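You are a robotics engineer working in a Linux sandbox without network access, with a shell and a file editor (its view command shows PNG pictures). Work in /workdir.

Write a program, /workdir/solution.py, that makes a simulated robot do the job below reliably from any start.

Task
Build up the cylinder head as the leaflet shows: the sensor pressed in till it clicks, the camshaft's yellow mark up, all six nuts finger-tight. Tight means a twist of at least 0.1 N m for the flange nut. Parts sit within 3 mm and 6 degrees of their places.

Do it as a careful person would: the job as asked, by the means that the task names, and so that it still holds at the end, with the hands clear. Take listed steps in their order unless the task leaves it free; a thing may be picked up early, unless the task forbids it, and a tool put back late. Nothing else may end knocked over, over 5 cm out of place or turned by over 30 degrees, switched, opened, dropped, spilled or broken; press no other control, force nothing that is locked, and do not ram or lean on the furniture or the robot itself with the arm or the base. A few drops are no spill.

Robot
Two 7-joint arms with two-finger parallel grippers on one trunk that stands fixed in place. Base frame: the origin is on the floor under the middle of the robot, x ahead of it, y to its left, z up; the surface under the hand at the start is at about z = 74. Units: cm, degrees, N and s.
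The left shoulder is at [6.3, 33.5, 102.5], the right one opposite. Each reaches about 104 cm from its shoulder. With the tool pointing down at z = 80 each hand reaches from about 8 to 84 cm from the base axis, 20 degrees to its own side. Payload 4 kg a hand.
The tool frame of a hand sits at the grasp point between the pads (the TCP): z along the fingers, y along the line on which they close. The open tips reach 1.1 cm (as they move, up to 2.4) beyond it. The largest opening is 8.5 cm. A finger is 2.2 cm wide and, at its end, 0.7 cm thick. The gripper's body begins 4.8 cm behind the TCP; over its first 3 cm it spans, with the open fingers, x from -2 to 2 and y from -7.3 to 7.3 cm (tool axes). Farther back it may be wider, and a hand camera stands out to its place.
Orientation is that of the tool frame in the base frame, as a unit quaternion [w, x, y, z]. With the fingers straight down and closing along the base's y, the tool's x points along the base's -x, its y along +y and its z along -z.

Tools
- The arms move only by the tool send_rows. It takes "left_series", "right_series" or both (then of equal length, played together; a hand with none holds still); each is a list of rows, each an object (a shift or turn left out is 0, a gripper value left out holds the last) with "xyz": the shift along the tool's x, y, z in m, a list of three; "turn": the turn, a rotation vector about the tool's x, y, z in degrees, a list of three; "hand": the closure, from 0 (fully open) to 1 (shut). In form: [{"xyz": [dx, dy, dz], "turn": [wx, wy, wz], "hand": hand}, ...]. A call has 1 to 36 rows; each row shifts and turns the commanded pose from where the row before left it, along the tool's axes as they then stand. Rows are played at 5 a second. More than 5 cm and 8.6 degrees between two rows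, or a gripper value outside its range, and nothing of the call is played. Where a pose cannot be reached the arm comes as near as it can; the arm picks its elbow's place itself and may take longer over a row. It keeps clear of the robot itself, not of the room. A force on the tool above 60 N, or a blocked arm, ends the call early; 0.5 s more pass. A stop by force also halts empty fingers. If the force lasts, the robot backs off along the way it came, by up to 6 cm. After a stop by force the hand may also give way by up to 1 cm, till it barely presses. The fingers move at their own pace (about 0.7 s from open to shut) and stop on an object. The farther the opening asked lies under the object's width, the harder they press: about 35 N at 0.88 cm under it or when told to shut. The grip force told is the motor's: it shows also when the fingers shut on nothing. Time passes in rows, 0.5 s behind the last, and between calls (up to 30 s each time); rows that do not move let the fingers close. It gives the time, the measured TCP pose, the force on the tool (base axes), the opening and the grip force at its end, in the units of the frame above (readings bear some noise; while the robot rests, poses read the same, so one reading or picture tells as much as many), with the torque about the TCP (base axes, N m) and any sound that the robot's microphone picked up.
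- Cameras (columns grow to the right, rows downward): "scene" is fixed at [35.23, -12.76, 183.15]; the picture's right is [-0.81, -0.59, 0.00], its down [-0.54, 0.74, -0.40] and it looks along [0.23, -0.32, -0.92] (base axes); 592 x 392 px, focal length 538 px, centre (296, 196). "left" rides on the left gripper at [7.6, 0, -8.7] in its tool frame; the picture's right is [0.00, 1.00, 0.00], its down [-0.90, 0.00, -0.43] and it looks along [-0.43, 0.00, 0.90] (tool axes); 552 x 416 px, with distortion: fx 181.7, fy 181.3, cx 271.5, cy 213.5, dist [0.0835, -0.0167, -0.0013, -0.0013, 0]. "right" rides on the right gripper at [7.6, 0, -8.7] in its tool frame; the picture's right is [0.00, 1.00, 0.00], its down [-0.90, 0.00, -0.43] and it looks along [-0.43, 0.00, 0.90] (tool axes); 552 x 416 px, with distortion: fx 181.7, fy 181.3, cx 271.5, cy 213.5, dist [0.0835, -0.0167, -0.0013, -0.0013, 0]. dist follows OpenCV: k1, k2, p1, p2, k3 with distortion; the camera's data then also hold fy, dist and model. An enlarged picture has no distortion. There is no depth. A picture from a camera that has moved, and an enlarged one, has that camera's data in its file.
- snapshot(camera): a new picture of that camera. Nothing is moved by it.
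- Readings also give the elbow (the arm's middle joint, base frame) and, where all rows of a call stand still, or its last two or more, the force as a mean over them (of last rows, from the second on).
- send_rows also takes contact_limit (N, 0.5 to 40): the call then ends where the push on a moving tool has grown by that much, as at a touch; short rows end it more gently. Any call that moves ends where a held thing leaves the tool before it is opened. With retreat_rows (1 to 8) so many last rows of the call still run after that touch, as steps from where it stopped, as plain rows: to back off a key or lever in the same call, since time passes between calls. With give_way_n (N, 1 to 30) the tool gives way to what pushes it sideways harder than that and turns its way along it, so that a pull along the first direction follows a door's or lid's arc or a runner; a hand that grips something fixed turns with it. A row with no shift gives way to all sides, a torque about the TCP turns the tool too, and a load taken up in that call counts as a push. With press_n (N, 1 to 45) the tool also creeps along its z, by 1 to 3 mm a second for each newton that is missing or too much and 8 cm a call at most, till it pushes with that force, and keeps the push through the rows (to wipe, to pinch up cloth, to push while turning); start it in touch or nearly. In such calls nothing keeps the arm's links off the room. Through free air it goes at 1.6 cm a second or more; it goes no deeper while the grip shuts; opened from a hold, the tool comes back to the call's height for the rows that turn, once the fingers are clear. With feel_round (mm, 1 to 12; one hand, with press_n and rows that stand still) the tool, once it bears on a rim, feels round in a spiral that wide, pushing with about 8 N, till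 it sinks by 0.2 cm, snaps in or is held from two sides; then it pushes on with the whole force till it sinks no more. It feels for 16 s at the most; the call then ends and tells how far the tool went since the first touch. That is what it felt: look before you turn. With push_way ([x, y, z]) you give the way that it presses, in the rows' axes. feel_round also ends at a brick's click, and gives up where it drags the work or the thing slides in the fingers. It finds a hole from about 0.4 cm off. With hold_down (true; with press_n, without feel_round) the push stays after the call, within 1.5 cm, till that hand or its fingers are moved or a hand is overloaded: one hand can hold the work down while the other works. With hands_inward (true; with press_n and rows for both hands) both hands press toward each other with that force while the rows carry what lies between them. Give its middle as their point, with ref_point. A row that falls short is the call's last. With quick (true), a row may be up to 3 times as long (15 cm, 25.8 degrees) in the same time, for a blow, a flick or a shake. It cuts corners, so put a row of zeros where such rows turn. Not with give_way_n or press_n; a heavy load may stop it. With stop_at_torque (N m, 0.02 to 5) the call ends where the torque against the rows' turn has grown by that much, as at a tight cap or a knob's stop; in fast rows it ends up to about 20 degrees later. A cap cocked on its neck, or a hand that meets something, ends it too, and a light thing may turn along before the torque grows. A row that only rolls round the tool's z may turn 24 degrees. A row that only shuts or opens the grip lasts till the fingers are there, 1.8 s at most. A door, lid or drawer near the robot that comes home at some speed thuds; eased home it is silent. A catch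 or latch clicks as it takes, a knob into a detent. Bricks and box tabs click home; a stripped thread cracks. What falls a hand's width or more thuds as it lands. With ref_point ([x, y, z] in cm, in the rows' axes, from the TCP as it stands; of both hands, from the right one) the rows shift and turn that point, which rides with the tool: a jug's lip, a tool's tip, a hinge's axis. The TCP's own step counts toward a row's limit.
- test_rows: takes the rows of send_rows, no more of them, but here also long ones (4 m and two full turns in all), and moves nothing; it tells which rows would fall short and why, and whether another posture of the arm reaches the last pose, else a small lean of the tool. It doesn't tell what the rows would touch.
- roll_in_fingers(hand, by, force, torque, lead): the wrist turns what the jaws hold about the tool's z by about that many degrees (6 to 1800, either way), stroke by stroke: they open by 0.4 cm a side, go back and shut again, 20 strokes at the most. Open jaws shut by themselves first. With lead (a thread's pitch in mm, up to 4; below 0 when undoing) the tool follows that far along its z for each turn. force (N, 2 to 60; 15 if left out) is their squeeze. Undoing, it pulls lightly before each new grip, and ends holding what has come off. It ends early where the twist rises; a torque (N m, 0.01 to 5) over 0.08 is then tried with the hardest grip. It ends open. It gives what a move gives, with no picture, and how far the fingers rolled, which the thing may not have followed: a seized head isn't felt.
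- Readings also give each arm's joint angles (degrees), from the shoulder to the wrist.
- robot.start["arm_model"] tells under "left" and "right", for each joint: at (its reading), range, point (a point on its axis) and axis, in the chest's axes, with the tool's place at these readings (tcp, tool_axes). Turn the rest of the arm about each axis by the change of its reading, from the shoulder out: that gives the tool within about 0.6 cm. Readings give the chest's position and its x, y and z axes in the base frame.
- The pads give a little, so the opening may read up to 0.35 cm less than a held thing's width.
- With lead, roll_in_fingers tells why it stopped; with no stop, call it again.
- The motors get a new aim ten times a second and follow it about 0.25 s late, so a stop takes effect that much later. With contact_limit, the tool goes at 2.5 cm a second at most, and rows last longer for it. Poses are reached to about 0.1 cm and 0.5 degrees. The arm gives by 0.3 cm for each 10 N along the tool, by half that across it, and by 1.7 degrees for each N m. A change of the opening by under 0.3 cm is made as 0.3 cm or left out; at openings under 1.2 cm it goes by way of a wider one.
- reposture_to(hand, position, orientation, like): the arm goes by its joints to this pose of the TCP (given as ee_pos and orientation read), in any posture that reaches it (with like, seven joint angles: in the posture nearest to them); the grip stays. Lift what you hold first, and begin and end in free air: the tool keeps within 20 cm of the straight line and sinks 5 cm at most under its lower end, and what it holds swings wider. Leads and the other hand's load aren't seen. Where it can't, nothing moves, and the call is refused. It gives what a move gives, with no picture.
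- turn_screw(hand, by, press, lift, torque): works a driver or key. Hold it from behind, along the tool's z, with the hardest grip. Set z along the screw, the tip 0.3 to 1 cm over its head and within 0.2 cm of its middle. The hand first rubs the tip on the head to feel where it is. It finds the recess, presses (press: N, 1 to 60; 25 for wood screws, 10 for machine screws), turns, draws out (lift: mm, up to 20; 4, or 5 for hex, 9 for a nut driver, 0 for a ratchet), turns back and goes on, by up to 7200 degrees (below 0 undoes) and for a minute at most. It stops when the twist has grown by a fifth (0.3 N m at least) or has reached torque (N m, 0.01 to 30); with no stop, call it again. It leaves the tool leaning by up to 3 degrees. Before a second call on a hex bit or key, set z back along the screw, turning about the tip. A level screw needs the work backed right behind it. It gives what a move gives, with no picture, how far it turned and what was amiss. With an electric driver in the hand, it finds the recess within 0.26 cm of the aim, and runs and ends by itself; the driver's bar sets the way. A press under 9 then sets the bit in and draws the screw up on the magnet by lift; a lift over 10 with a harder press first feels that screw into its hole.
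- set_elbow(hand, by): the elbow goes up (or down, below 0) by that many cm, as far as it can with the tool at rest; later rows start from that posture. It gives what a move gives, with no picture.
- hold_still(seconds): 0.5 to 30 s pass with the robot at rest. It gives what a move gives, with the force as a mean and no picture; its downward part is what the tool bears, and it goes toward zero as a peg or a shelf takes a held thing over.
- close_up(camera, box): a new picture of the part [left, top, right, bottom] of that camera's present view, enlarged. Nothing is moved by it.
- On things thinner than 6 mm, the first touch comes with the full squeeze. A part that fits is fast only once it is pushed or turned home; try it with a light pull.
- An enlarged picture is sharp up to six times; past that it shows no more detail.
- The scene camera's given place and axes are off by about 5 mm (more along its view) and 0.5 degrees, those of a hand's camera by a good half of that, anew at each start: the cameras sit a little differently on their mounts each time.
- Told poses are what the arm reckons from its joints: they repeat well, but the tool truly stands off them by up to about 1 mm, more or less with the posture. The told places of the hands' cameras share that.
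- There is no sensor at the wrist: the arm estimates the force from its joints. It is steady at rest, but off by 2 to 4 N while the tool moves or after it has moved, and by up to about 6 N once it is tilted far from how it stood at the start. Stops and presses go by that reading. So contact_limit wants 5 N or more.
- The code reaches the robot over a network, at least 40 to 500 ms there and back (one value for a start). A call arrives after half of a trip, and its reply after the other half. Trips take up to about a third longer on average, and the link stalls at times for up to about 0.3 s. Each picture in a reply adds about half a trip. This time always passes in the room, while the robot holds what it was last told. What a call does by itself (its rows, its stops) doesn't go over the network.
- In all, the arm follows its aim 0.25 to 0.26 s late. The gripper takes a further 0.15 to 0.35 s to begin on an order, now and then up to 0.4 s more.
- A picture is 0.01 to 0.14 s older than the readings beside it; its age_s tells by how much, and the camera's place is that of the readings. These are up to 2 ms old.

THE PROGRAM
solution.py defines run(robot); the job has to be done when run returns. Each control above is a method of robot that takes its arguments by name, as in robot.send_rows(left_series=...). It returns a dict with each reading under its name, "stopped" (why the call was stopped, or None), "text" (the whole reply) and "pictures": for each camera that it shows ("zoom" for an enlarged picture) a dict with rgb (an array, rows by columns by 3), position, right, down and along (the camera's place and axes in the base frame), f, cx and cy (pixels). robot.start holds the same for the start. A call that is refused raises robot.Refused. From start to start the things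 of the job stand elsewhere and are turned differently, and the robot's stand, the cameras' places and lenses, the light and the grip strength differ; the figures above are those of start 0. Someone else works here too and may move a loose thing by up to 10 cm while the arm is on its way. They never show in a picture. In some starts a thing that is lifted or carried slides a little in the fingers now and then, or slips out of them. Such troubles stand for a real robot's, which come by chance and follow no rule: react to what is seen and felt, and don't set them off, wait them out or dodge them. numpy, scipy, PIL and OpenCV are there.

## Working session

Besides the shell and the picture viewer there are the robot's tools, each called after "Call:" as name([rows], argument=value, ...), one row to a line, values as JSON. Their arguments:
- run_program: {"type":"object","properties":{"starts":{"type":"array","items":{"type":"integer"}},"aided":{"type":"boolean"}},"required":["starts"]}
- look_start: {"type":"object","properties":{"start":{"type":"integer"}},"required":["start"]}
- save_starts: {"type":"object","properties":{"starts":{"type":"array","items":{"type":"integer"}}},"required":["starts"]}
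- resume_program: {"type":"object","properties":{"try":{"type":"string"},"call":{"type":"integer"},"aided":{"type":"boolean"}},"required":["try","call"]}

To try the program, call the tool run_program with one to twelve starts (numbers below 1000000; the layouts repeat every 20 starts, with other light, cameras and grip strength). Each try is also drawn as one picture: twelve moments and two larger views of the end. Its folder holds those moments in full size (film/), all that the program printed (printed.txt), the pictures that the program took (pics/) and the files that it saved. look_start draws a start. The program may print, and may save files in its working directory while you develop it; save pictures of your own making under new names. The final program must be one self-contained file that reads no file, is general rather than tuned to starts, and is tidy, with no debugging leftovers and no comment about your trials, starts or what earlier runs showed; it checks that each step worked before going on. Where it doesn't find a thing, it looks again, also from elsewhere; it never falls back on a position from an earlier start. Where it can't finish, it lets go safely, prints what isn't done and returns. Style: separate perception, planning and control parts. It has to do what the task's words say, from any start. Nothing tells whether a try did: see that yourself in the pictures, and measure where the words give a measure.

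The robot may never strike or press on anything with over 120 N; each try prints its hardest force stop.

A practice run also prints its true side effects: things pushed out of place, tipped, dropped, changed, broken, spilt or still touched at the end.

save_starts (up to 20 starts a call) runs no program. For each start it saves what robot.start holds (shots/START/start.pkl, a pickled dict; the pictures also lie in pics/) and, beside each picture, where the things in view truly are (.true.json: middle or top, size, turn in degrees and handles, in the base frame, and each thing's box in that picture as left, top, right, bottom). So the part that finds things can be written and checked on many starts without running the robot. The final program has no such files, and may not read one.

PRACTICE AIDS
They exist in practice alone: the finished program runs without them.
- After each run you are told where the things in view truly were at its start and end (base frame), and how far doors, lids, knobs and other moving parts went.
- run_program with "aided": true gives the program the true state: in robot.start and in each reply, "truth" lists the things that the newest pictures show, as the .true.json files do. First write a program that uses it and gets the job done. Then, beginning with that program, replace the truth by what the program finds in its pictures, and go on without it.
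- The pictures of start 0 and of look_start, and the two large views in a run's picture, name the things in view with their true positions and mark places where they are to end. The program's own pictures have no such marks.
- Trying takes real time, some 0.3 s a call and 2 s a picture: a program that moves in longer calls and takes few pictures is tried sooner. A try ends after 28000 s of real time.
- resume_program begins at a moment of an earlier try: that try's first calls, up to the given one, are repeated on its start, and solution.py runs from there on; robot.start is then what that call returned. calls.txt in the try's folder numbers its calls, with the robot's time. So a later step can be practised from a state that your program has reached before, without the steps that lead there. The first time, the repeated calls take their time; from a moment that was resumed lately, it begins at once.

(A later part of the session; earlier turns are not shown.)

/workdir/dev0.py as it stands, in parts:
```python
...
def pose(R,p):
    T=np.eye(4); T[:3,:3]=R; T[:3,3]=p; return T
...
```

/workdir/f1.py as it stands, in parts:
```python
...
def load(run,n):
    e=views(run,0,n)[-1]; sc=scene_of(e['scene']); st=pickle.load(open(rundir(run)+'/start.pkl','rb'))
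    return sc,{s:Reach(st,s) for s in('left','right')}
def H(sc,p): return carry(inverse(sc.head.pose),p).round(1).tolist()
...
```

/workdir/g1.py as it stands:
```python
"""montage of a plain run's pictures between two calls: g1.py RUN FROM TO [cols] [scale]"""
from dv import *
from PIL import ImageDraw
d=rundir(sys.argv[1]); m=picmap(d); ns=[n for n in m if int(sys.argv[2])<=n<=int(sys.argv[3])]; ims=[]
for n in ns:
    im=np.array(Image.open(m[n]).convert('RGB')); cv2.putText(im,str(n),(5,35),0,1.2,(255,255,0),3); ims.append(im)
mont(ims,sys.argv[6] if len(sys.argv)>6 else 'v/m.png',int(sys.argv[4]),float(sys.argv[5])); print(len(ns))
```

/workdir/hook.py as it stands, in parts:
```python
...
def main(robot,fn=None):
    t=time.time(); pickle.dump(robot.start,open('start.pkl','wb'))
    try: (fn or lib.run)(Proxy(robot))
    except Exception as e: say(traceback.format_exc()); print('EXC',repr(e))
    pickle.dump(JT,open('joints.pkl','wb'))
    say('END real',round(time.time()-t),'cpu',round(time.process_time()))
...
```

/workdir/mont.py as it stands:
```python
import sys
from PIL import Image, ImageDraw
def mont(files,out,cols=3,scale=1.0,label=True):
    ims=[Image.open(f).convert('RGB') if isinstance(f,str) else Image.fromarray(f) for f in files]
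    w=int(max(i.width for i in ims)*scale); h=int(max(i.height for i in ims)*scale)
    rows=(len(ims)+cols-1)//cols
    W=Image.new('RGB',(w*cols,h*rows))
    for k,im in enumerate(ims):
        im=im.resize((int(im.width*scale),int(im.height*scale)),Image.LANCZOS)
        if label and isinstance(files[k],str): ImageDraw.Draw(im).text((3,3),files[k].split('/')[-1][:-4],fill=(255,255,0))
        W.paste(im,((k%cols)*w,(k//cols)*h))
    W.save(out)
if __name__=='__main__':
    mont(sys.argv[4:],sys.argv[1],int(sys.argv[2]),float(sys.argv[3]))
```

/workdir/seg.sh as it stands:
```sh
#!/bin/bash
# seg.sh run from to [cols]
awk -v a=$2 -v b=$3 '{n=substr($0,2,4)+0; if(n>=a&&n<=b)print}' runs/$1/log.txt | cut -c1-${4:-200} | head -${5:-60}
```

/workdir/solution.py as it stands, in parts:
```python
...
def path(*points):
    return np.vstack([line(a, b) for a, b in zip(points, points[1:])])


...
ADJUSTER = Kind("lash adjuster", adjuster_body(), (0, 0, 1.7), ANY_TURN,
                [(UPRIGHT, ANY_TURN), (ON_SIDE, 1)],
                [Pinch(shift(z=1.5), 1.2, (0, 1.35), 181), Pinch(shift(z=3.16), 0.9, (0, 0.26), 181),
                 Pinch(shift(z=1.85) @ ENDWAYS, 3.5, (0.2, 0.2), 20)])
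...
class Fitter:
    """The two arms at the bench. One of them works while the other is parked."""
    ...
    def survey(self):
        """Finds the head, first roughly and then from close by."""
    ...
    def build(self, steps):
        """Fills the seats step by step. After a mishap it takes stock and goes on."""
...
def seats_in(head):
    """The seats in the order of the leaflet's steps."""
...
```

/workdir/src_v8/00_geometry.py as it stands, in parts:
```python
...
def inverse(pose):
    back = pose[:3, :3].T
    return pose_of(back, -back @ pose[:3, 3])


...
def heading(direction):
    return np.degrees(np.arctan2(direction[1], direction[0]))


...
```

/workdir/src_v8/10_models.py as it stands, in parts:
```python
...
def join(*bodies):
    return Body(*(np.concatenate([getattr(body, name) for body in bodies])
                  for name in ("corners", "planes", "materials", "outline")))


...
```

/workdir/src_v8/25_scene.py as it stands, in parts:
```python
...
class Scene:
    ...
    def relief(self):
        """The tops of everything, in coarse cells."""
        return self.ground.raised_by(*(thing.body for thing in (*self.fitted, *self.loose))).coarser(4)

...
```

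View /workdir/v/m.png

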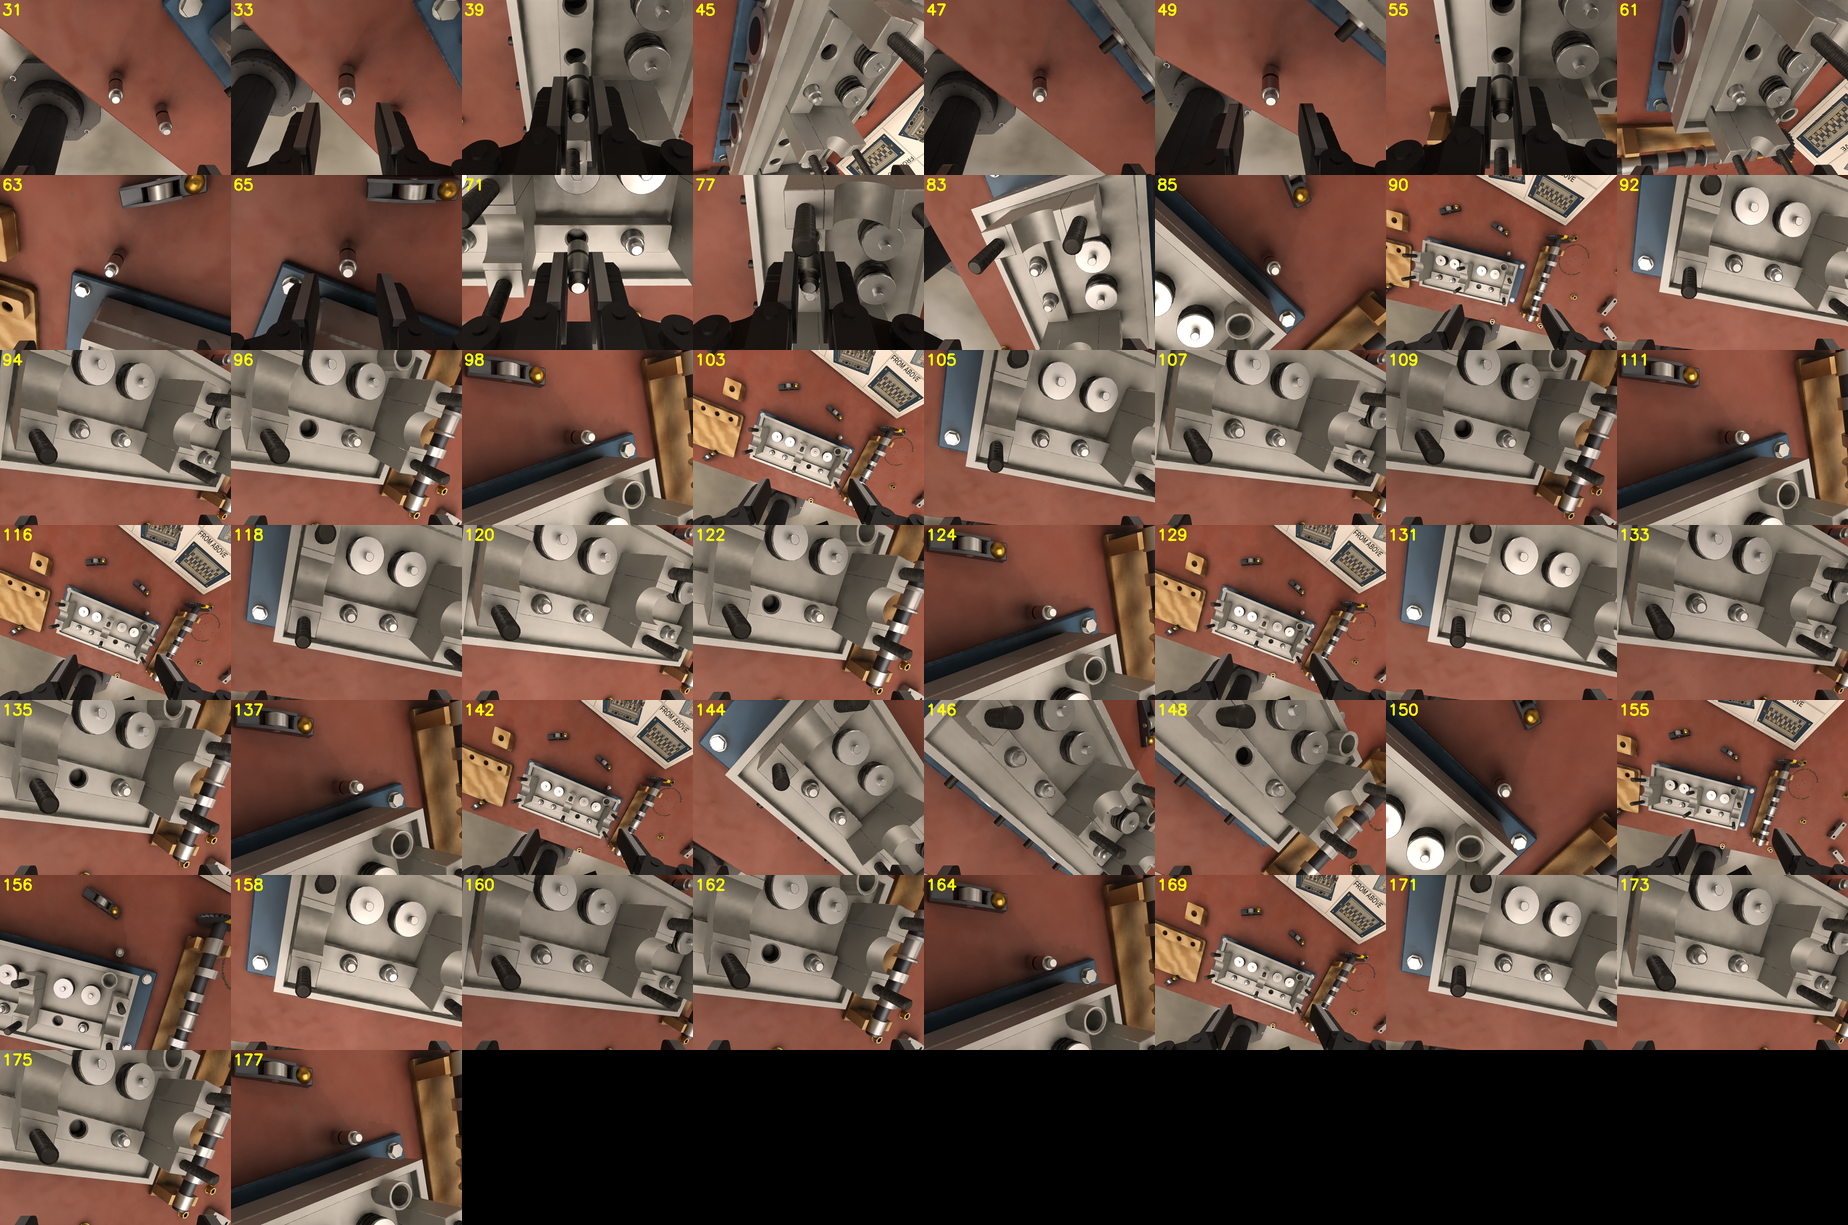

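View /workdir/v/m2.png

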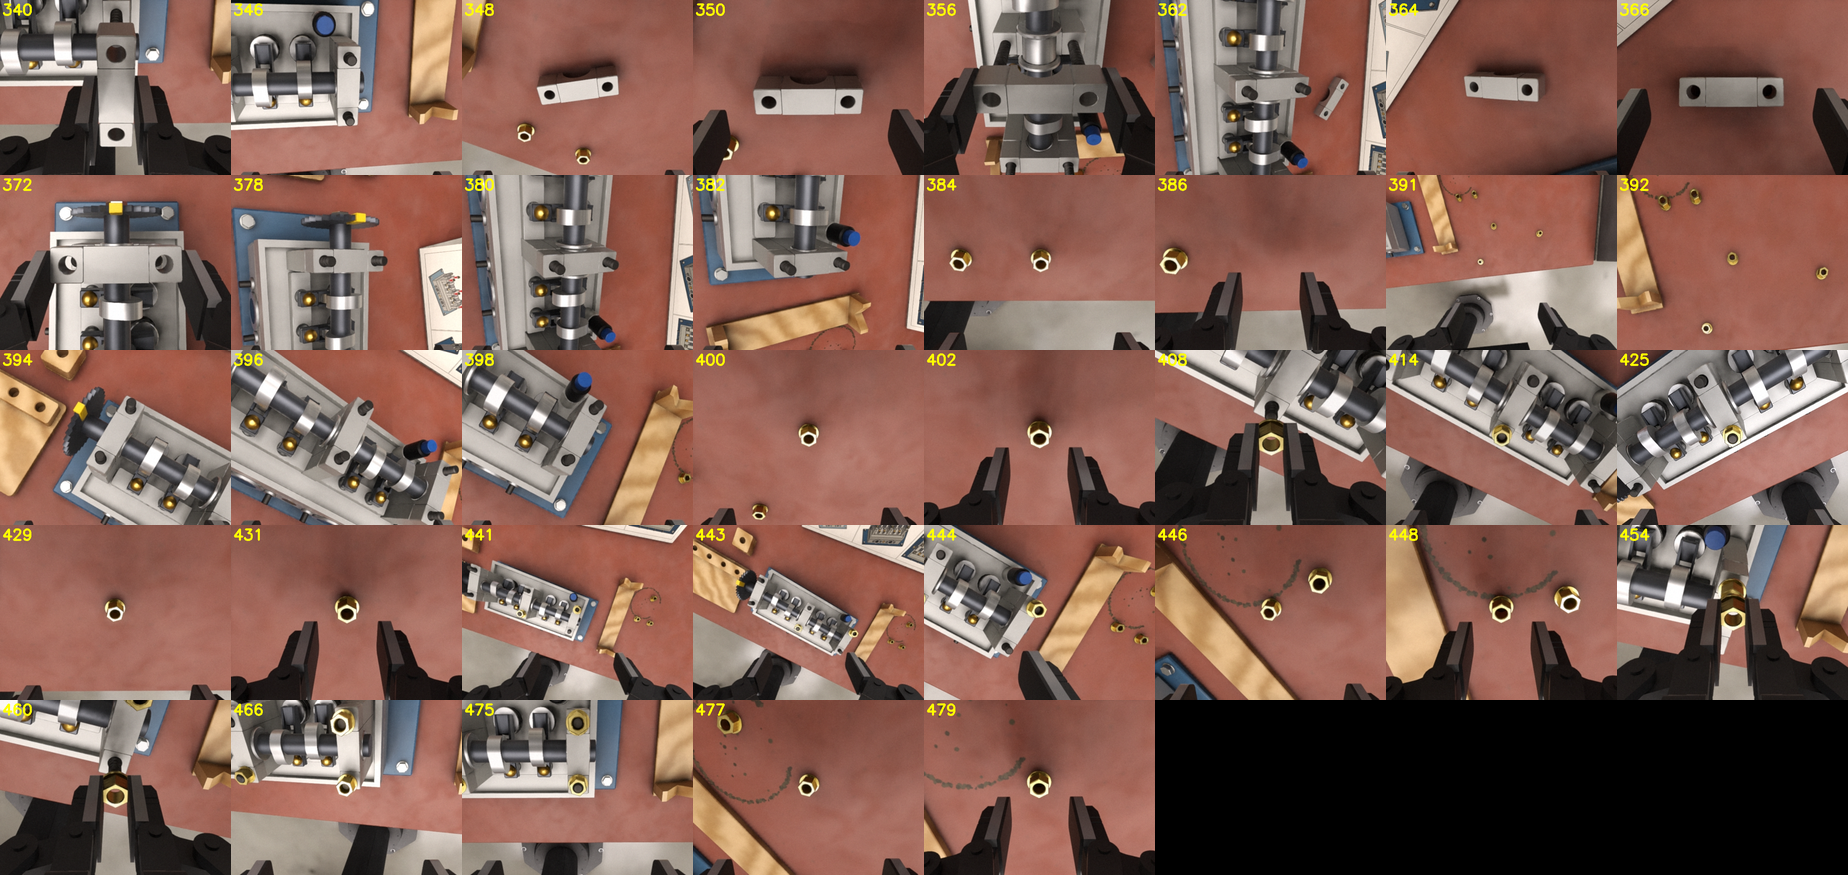

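```bash
cd /workdir
cat > part.py <<'E'
"""dev: only the first step"""
import sys; sys.path.insert(0,'/workdir'); import hook
from hook import *
lib.PATIENCE=4
def go(robot):
    f=Fitter(robot); f.survey(); steps=seats_in(f.scene.head.pose); c0=Fitter.choose
    def choose(f,seats):
        if seats[0].kind is not ADJUSTER: raise KeyError('enough')
        return c0(f,seats)
    Fitter.choose=choose; f.build(steps)
def run(robot): hook.main(robot,go)
E
cp part.py solution.py
```

```text
(no output)
```

Call:
run_program(starts=[134], aided=true)

```text
start 134: the program ran to its end; ended at 210 s after 102 calls; force stops 0; side effects: none; picture: runs/033_start134/film.png
truly, at the start (base frame, cm): lash adjuster middle [66.8, -47.9, 75.8], turned 142.0 degrees; roller follower middle [69.7, -53.4, 74.9], turned -20.0 degrees; roller follower middle [61.5, -21.0, 75.4], turned 6.0 degrees; lash adjuster middle [51.6, -29.6, 75.8], turned 147.0 degrees; roller follower middle [86.4, -39.9, 74.9], turned 15.0 degrees; lash adjuster middle [48.3, -34.0, 75.8], turned -39.0 degrees; roller follower middle [57.8, -63.2, 74.9], turned -63.0 degrees; camshaft middle [38.2, -66.3, 78.1], turned 135.0 degrees; bearing cap middle [17.9, -82.6, 74.9], turned -149.0 degrees; bearing cap middle [15.5, -65.4, 74.9], turned 118.0 degrees; bearing cap middle [7.8, -79.6, 74.9], turned -78.0 degrees; flange nut middle [32.9, -44.9, 74.6], turned 23.0 degrees; flange nut middle [44.2, -81.3, 74.6], turned 32.0 degrees; flange nut middle [23.0, -65.6, 74.6], turned -150.0 degrees; flange nut middle [22.6, -59.2, 74.6], turned 44.0 degrees; flange nut middle [26.7, -74.0, 74.6], turned 105.0 degrees
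truly, at the end (base frame, cm): lash adjuster middle [54.7, -42.6, 80.8], turned -152.0 degrees; roller follower middle [69.7, -53.4, 74.9], turned -20.0 degrees; lash adjuster middle [50.6, -61.8, 75.8], turned -156.0 degrees; roller follower middle [61.5, -21.0, 75.4], turned 6.0 degrees; lash adjuster middle [52.2, -45.1, 80.8], turned -169.0 degrees; roller follower middle [86.4, -39.9, 74.9], turned 15.0 degrees; lash adjuster middle [44.7, -52.6, 80.8], turned -1.0 degrees; roller follower middle [57.8, -63.2, 74.9], turned -63.0 degrees; camshaft middle [38.2, -66.3, 78.1], turned 135.0 degrees; bearing cap middle [17.9, -82.6, 74.9], turned -149.0 degrees; bearing cap middle [15.5, -65.4, 74.9], turned 118.0 degrees; bearing cap middle [7.8, -79.6, 74.9], turned -78.0 degrees; flange nut middle [32.9, -44.9, 74.6], turned 23.0 degrees; flange nut middle [44.2, -81.3, 74.6], turned 32.0 degrees; flange nut middle [23.0, -65.6, 74.6], turned -150.0 degrees; flange nut middle [22.6, -59.2, 74.6], turned 44.0 degrees
EXC Trouble('no further lash adjuster can be taken')
```

```bash
cd /workdir && grep -E "SURVEY|looked|TAKE|TROUBLE|lower|offset" runs/033_start134/log.txt | cut -c1-260 | head -40; export OMP_NUM_THREADS=1; cat > g2.py <<'E'
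"""relief of a logged scene: g2.py RUN N"""
from f1 import *
sc,R=load(sys.argv[1],int(sys.argv[2])); h=sc.relief().heights-74
Image.fromarray(cv2.applyColorMap(np.uint8(np.sqrt(np.clip(h/25,0,1))*255),cv2.COLORMAP_TURBO)[::-1,:,::-1]).resize((h.shape[1]*3,h.shape[0]*3),0).save('v/m.png')
for t in sc.fixtures: print(t.kind.name,H(sc,t.pose[:3,3]),round(heading((inverse(sc.head.pose)@t.pose)[:3,0])),round(t.support,2))
E
python3 g2.py 033_start134 90
```

```text
[  29   40.3] SURVEY [51.33, -49.14, 74.0] -134.98 {'head': 1, 'tray': 1, 'rest': 1, 'block': 1, 'camshaft': 1, 'follower': 4, 'adjuster': 4, 'nut': 6, 'sensor': 1, 'cap': 4} clutter [] cal [True, True] cpu 20
[  31   60.1]   looked adjuster[-14.01, -13.66, 1.6] up[0.0, -0.0, 1.0] s0.82 => ['adjuster[-14.01, -13.66, 1.6] up[0.0, -0.0, 1.0] s0.82']
[  31   60.1] TAKE r adjuster[-14.01, -13.66, 1.6] up[0.0, -0.0, 1.0] s0.82 cost 1.71 w 1.2 lean 7 8 hold [0.2, 0.0, 4.38] -> [-3.5, -2.2, 5.61]
[  39   74.4]   offset r [-0.06, 0.04, -0.01]
[  41   78.9]   lower True [0.05, 0.01, -0.09]
[  45   84.3]   offset r [-0.04, 0.04, 0.0]
[  47   89.1]   looked adjuster[-8.57, -12.86, 1.6] up[0.0, -0.0, 1.0] s0.84 => ['adjuster[-8.57, -12.86, 1.6] up[0.0, 0.0, 1.0] s0.85']
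[  47   89.1] TAKE r adjuster[-8.57, -12.86, 1.6] up[0.0, 0.0, 1.0] s0.85 cost 1.72 w 1.2 lean 7 8 hold [0.2, 0.0, 4.38] -> [7.0, -2.2, 5.61]
[  55  103.1]   offset r [-0.04, 0.02, -0.0]
[  58  109.8]   lower True [0.06, -0.02, -0.16]
[  62  115.2]   offset r [-0.04, 0.04, 0.02]
[  64  120.9]   looked adjuster[-11.92, 10.1, 1.6] up[0.0, 0.0, 1.0] s0.84 => ['adjuster[-11.92, 10.1, 1.6] up[0.0, 0.0, 1.0] s0.84']
[  64  120.9] TAKE r adjuster[-11.92, 10.1, 1.6] up[0.0, 0.0, 1.0] s0.84 cost 1.76 w 1.2 lean 0 0 hold [0.0, 0.0, 4.4] -> [3.5, -2.2, 5.45]
[  72  134.9]   offset r [-0.05, 0.03, 0.02]
[  75  144.2]   lower False [0.35, -0.1, 1.66]
[  78  149.9]   offset r [-0.05, 0.03, 0.0]
[  80  154.6]   lower True [0.07, -0.0, -0.0]
[  84  160.3]   offset r [-0.03, 0.04, 0.0]
[  86  163.9]   looked adjuster[9.35, 8.48, 1.6] up[0.0, 0.0, 1.0] s0.54 => ['adjuster[9.48, 8.46, 1.6] up[0.0, -0.0, 1.0] s0.82']
[  86  163.9] TROUBLE choose no further lash adjuster can be taken
[  91  181.4]   searched 1 lacks [] ['follower[5.39, 14.6, 0.65] up[0.0, 0.0, 1.0] s0.86', 'adjuster[9.48, 8.46, 1.6] up[0.0, -0.0, 1.0] s0.82']
[  93  184.8]   offset r [-0.01, 0.01, 0.01]
[  95  187.6]   offset r [-0.04, 0.02, 0.02]
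[  97  190.5]   offset r [-0.05, 0.02, 0.01]
[  99  193.9]   looked adjuster[9.51, 8.45, 1.6] up[0.0, -0.0, 1.0] s0.83 => ['adjuster[9.51, 8.45, 1.6] up[0.0, -0.0, 1.0] s0.83']
[  99  193.9] TROUBLE choose no further lash adjuster can be taken
cylinder head [0.0, 0.0, 0.0] 0 1.0
tray [-28.5, -3.5, 0.0] 0 0.92
camshaft rest [21.4, 1.6, -0.0] -90 0.6
block [-24.0, 9.2, -0.0] 180 0.69
```

View /workdir/v/m.png

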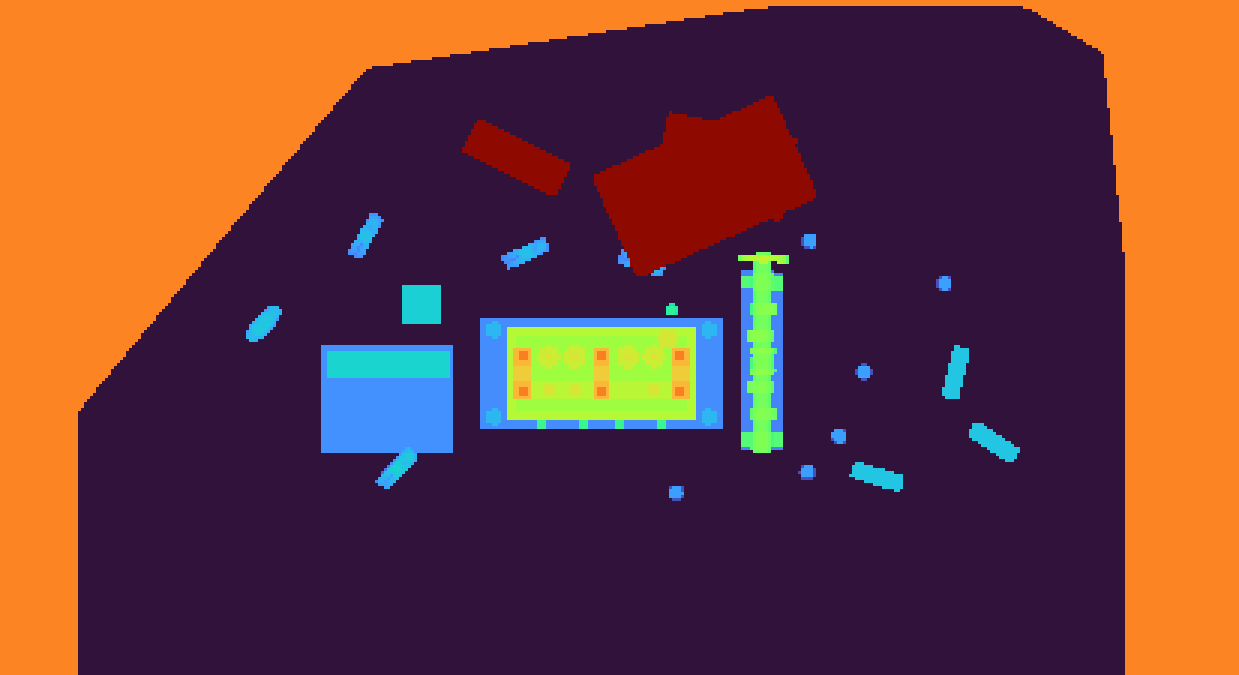

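```bash
cd /workdir && export OMP_NUM_THREADS=1; cat > g3.py <<'E'
from dv import *
from collections import defaultdict
D=defaultdict(list)
for f in sorted(glob.glob('runs/*/scene.pkl')):
    d=pickle.load(open(f,'rb')); s=int(f.split('start')[1].split('/')[0]); L=[t for t in d['fixtures'] if t[0]=='leaflet']
    if int(f[5:8])<20: continue
    if L: P=inverse(d['head'])@L[0][1]; D[s%20].append(f"{s}:({P[0,3]:.0f},{P[1,3]:.0f},{P[2,3]:.0f}|{heading(P[:3,0]):.0f}) {L[0][2]:.2f}")
    else: D[s%20].append(f"{s}:NONE")
for k in sorted(D): print(k,'  '.join(D[k]))
E
python3 g3.py; ./seg.sh 033_start134 64 80 200 24; ls runs/033_start134/pics | grep scene; python3 mont.py v/m.png 3 1 runs/033_start134/pics/000_scene.png runs/033_start134/pics/009_scene.png $(ls runs/033_start134/pics/*zoom.png | sed -n 3,9p)
```

```text
0 40:(-2,25,-0|-3) 0.87  100:(-2,24,0|-4) 0.96
1 41:(14,22,1|-6) 0.93  61:(12,23,1|-5) 0.97  101:(12,23,0|-6) 0.98
2 42:(-11,25,0|-11) 1.00  62:(-11,25,0|-11) 0.88
3 43:(8,24,0|11) 0.99  3:(8,24,-0|11) 0.96  3:(8,24,-0|11) 0.96
4 44:(-5,15,1|5) 0.91  44:(-5,14,1|5) 0.90  64:(-8,17,0|6) 0.79  84:NONE  104:(-5,15,1|5) 0.96
5 45:(-3,21,1|-3) 0.98  65:(-3,21,1|-3) 0.97
6 46:(9,21,-0|5) 0.98  106:(9,21,0|5) 0.98  6:(10,21,1|5) 0.95
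7 47:(10,21,-0|0) 0.99  47:(10,21,-0|0) 0.99  107:(10,21,0|-0) 0.98
8 48:(-4,22,0|-6) 0.92  8:(-4,22,1|-6) 0.98  108:(-4,22,0|-6) 0.99
9 49:(-4,26,0|13) 0.93  69:(-4,26,1|14) 0.97
10 50:(-8,26,0|-7) 0.99  10:(-8,26,0|-7) 0.96  10:(-8,26,0|-7) 0.96
11 31:(0,27,1|12) 0.96  51:(-1,28,0|12) 0.98  11:(-1,27,0|12) 0.99  111:(-1,28,-0|12) 0.99
12 52:(6,27,1|5) 0.99  112:(4,29,-0|5) 0.83
13 53:(7,25,1|5) 0.95  73:(6,25,1|6) 0.98  13:(7,25,1|5) 0.95
14 54:(3,24,1|-12) 0.97  14:(3,24,0|-11) 0.99  114:(3,24,0|-12) 0.96  134:NONE
15 55:(-11,26,0|-2) 0.99  75:(-11,26,-0|-2) 0.96  115:(-11,26,-0|-2) 0.99
16 56:(3,25,0|2) 0.87  16:(3,25,0|1) 0.96
17 57:(-9,25,-0|14) 0.99
18 58:(-7,27,-1|4) 0.87  78:(-7,27,-0|4) 0.98  98:(-7,27,0|4) 0.95  118:(-6,26,1|4) 0.95
19 59:(8,25,-0|6) 0.98  119:(8,25,1|6) 0.97
[  64  120.9]   looked adjuster[-11.92, 10.1, 1.6] up[0.0, 0.0, 1.0] s0.84 => ['adjuster[-11.92, 10.1, 1.6] up[0.0, 0.0, 1.0] s0.84']
[  64  120.9] TAKE r adjuster[-11.92, 10.1, 1.6] up[0.0, 0.0, 1.0] s0.84 cost 1.76 w 1.2 lean 0 0 hold [0.0, 0.0, 4.4] -> [3.5, -2.2, 5.45]
[  66  124.9]   lying [0.07, -0.02, 0.0, -0.0, -0.0, 0.07] s 0.79 145
[  70  131.8]   held w 1.19 F [0.2, -1.5, 1.1] M [0.23, 0.04, 0.02]
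[  72  134.9]   inhand  s 0.82 [-0.02, 0.01, -0.0, -0.55, 0.1, 0.02] true-fit [0.06, 0.04, -0.03] tilt 1
[  72  134.9]   head s 0.85 406 [0.02, 0.01, -0.0, 0.0, 0.01, 0.1]
[  72  134.9]   offset r [-0.05, 0.03, 0.02]
[  73  137.0]    . send_rows r 4 {'contact_limit': 6.0} [3.59, -2.13, 12.29] F [0.0, -0.1, 0.8] w 1.19 stopped in row 4 (right hand): the force on the tool changed 
[  74  138.4]    . send_rows r 11 {'contact_limit': 6.0} [3.58, -2.11, 12.29] F [-0.6, -0.4, 0.8] w 1.19 stopped in row 3 (right hand): the force on the tool changed 
[  75  144.2]    . send_rows r 8 {'press_n': 10, 'feel_round': 3} [4.02, -2.28, 11.45] F [0.4, -1.2, -0.3] w 1.19 stopped in row 8 (right hand): it sank and bears again, or i {'the right tool went sin
[  75  144.2]   lower False [0.35, -0.1, 1.66]
[  78  149.9]   inhand  s 0.69 [-0.01, 0.0, -0.0, -0.06, -0.04, 0.01] true-fit [-0.01, -0.07, -0.07] tilt 0
[  78  149.9]   head s 0.83 315 [-0.0, 0.0, 0.02, -0.01, 0.0, -0.04]
[  78  149.9]   offset r [-0.05, 0.03, 0.0]
[  80  154.6]   lower True [0.07, -0.0, -0.0]
000_scene.json
000_scene.png
009_scene.json
009_scene.png
```

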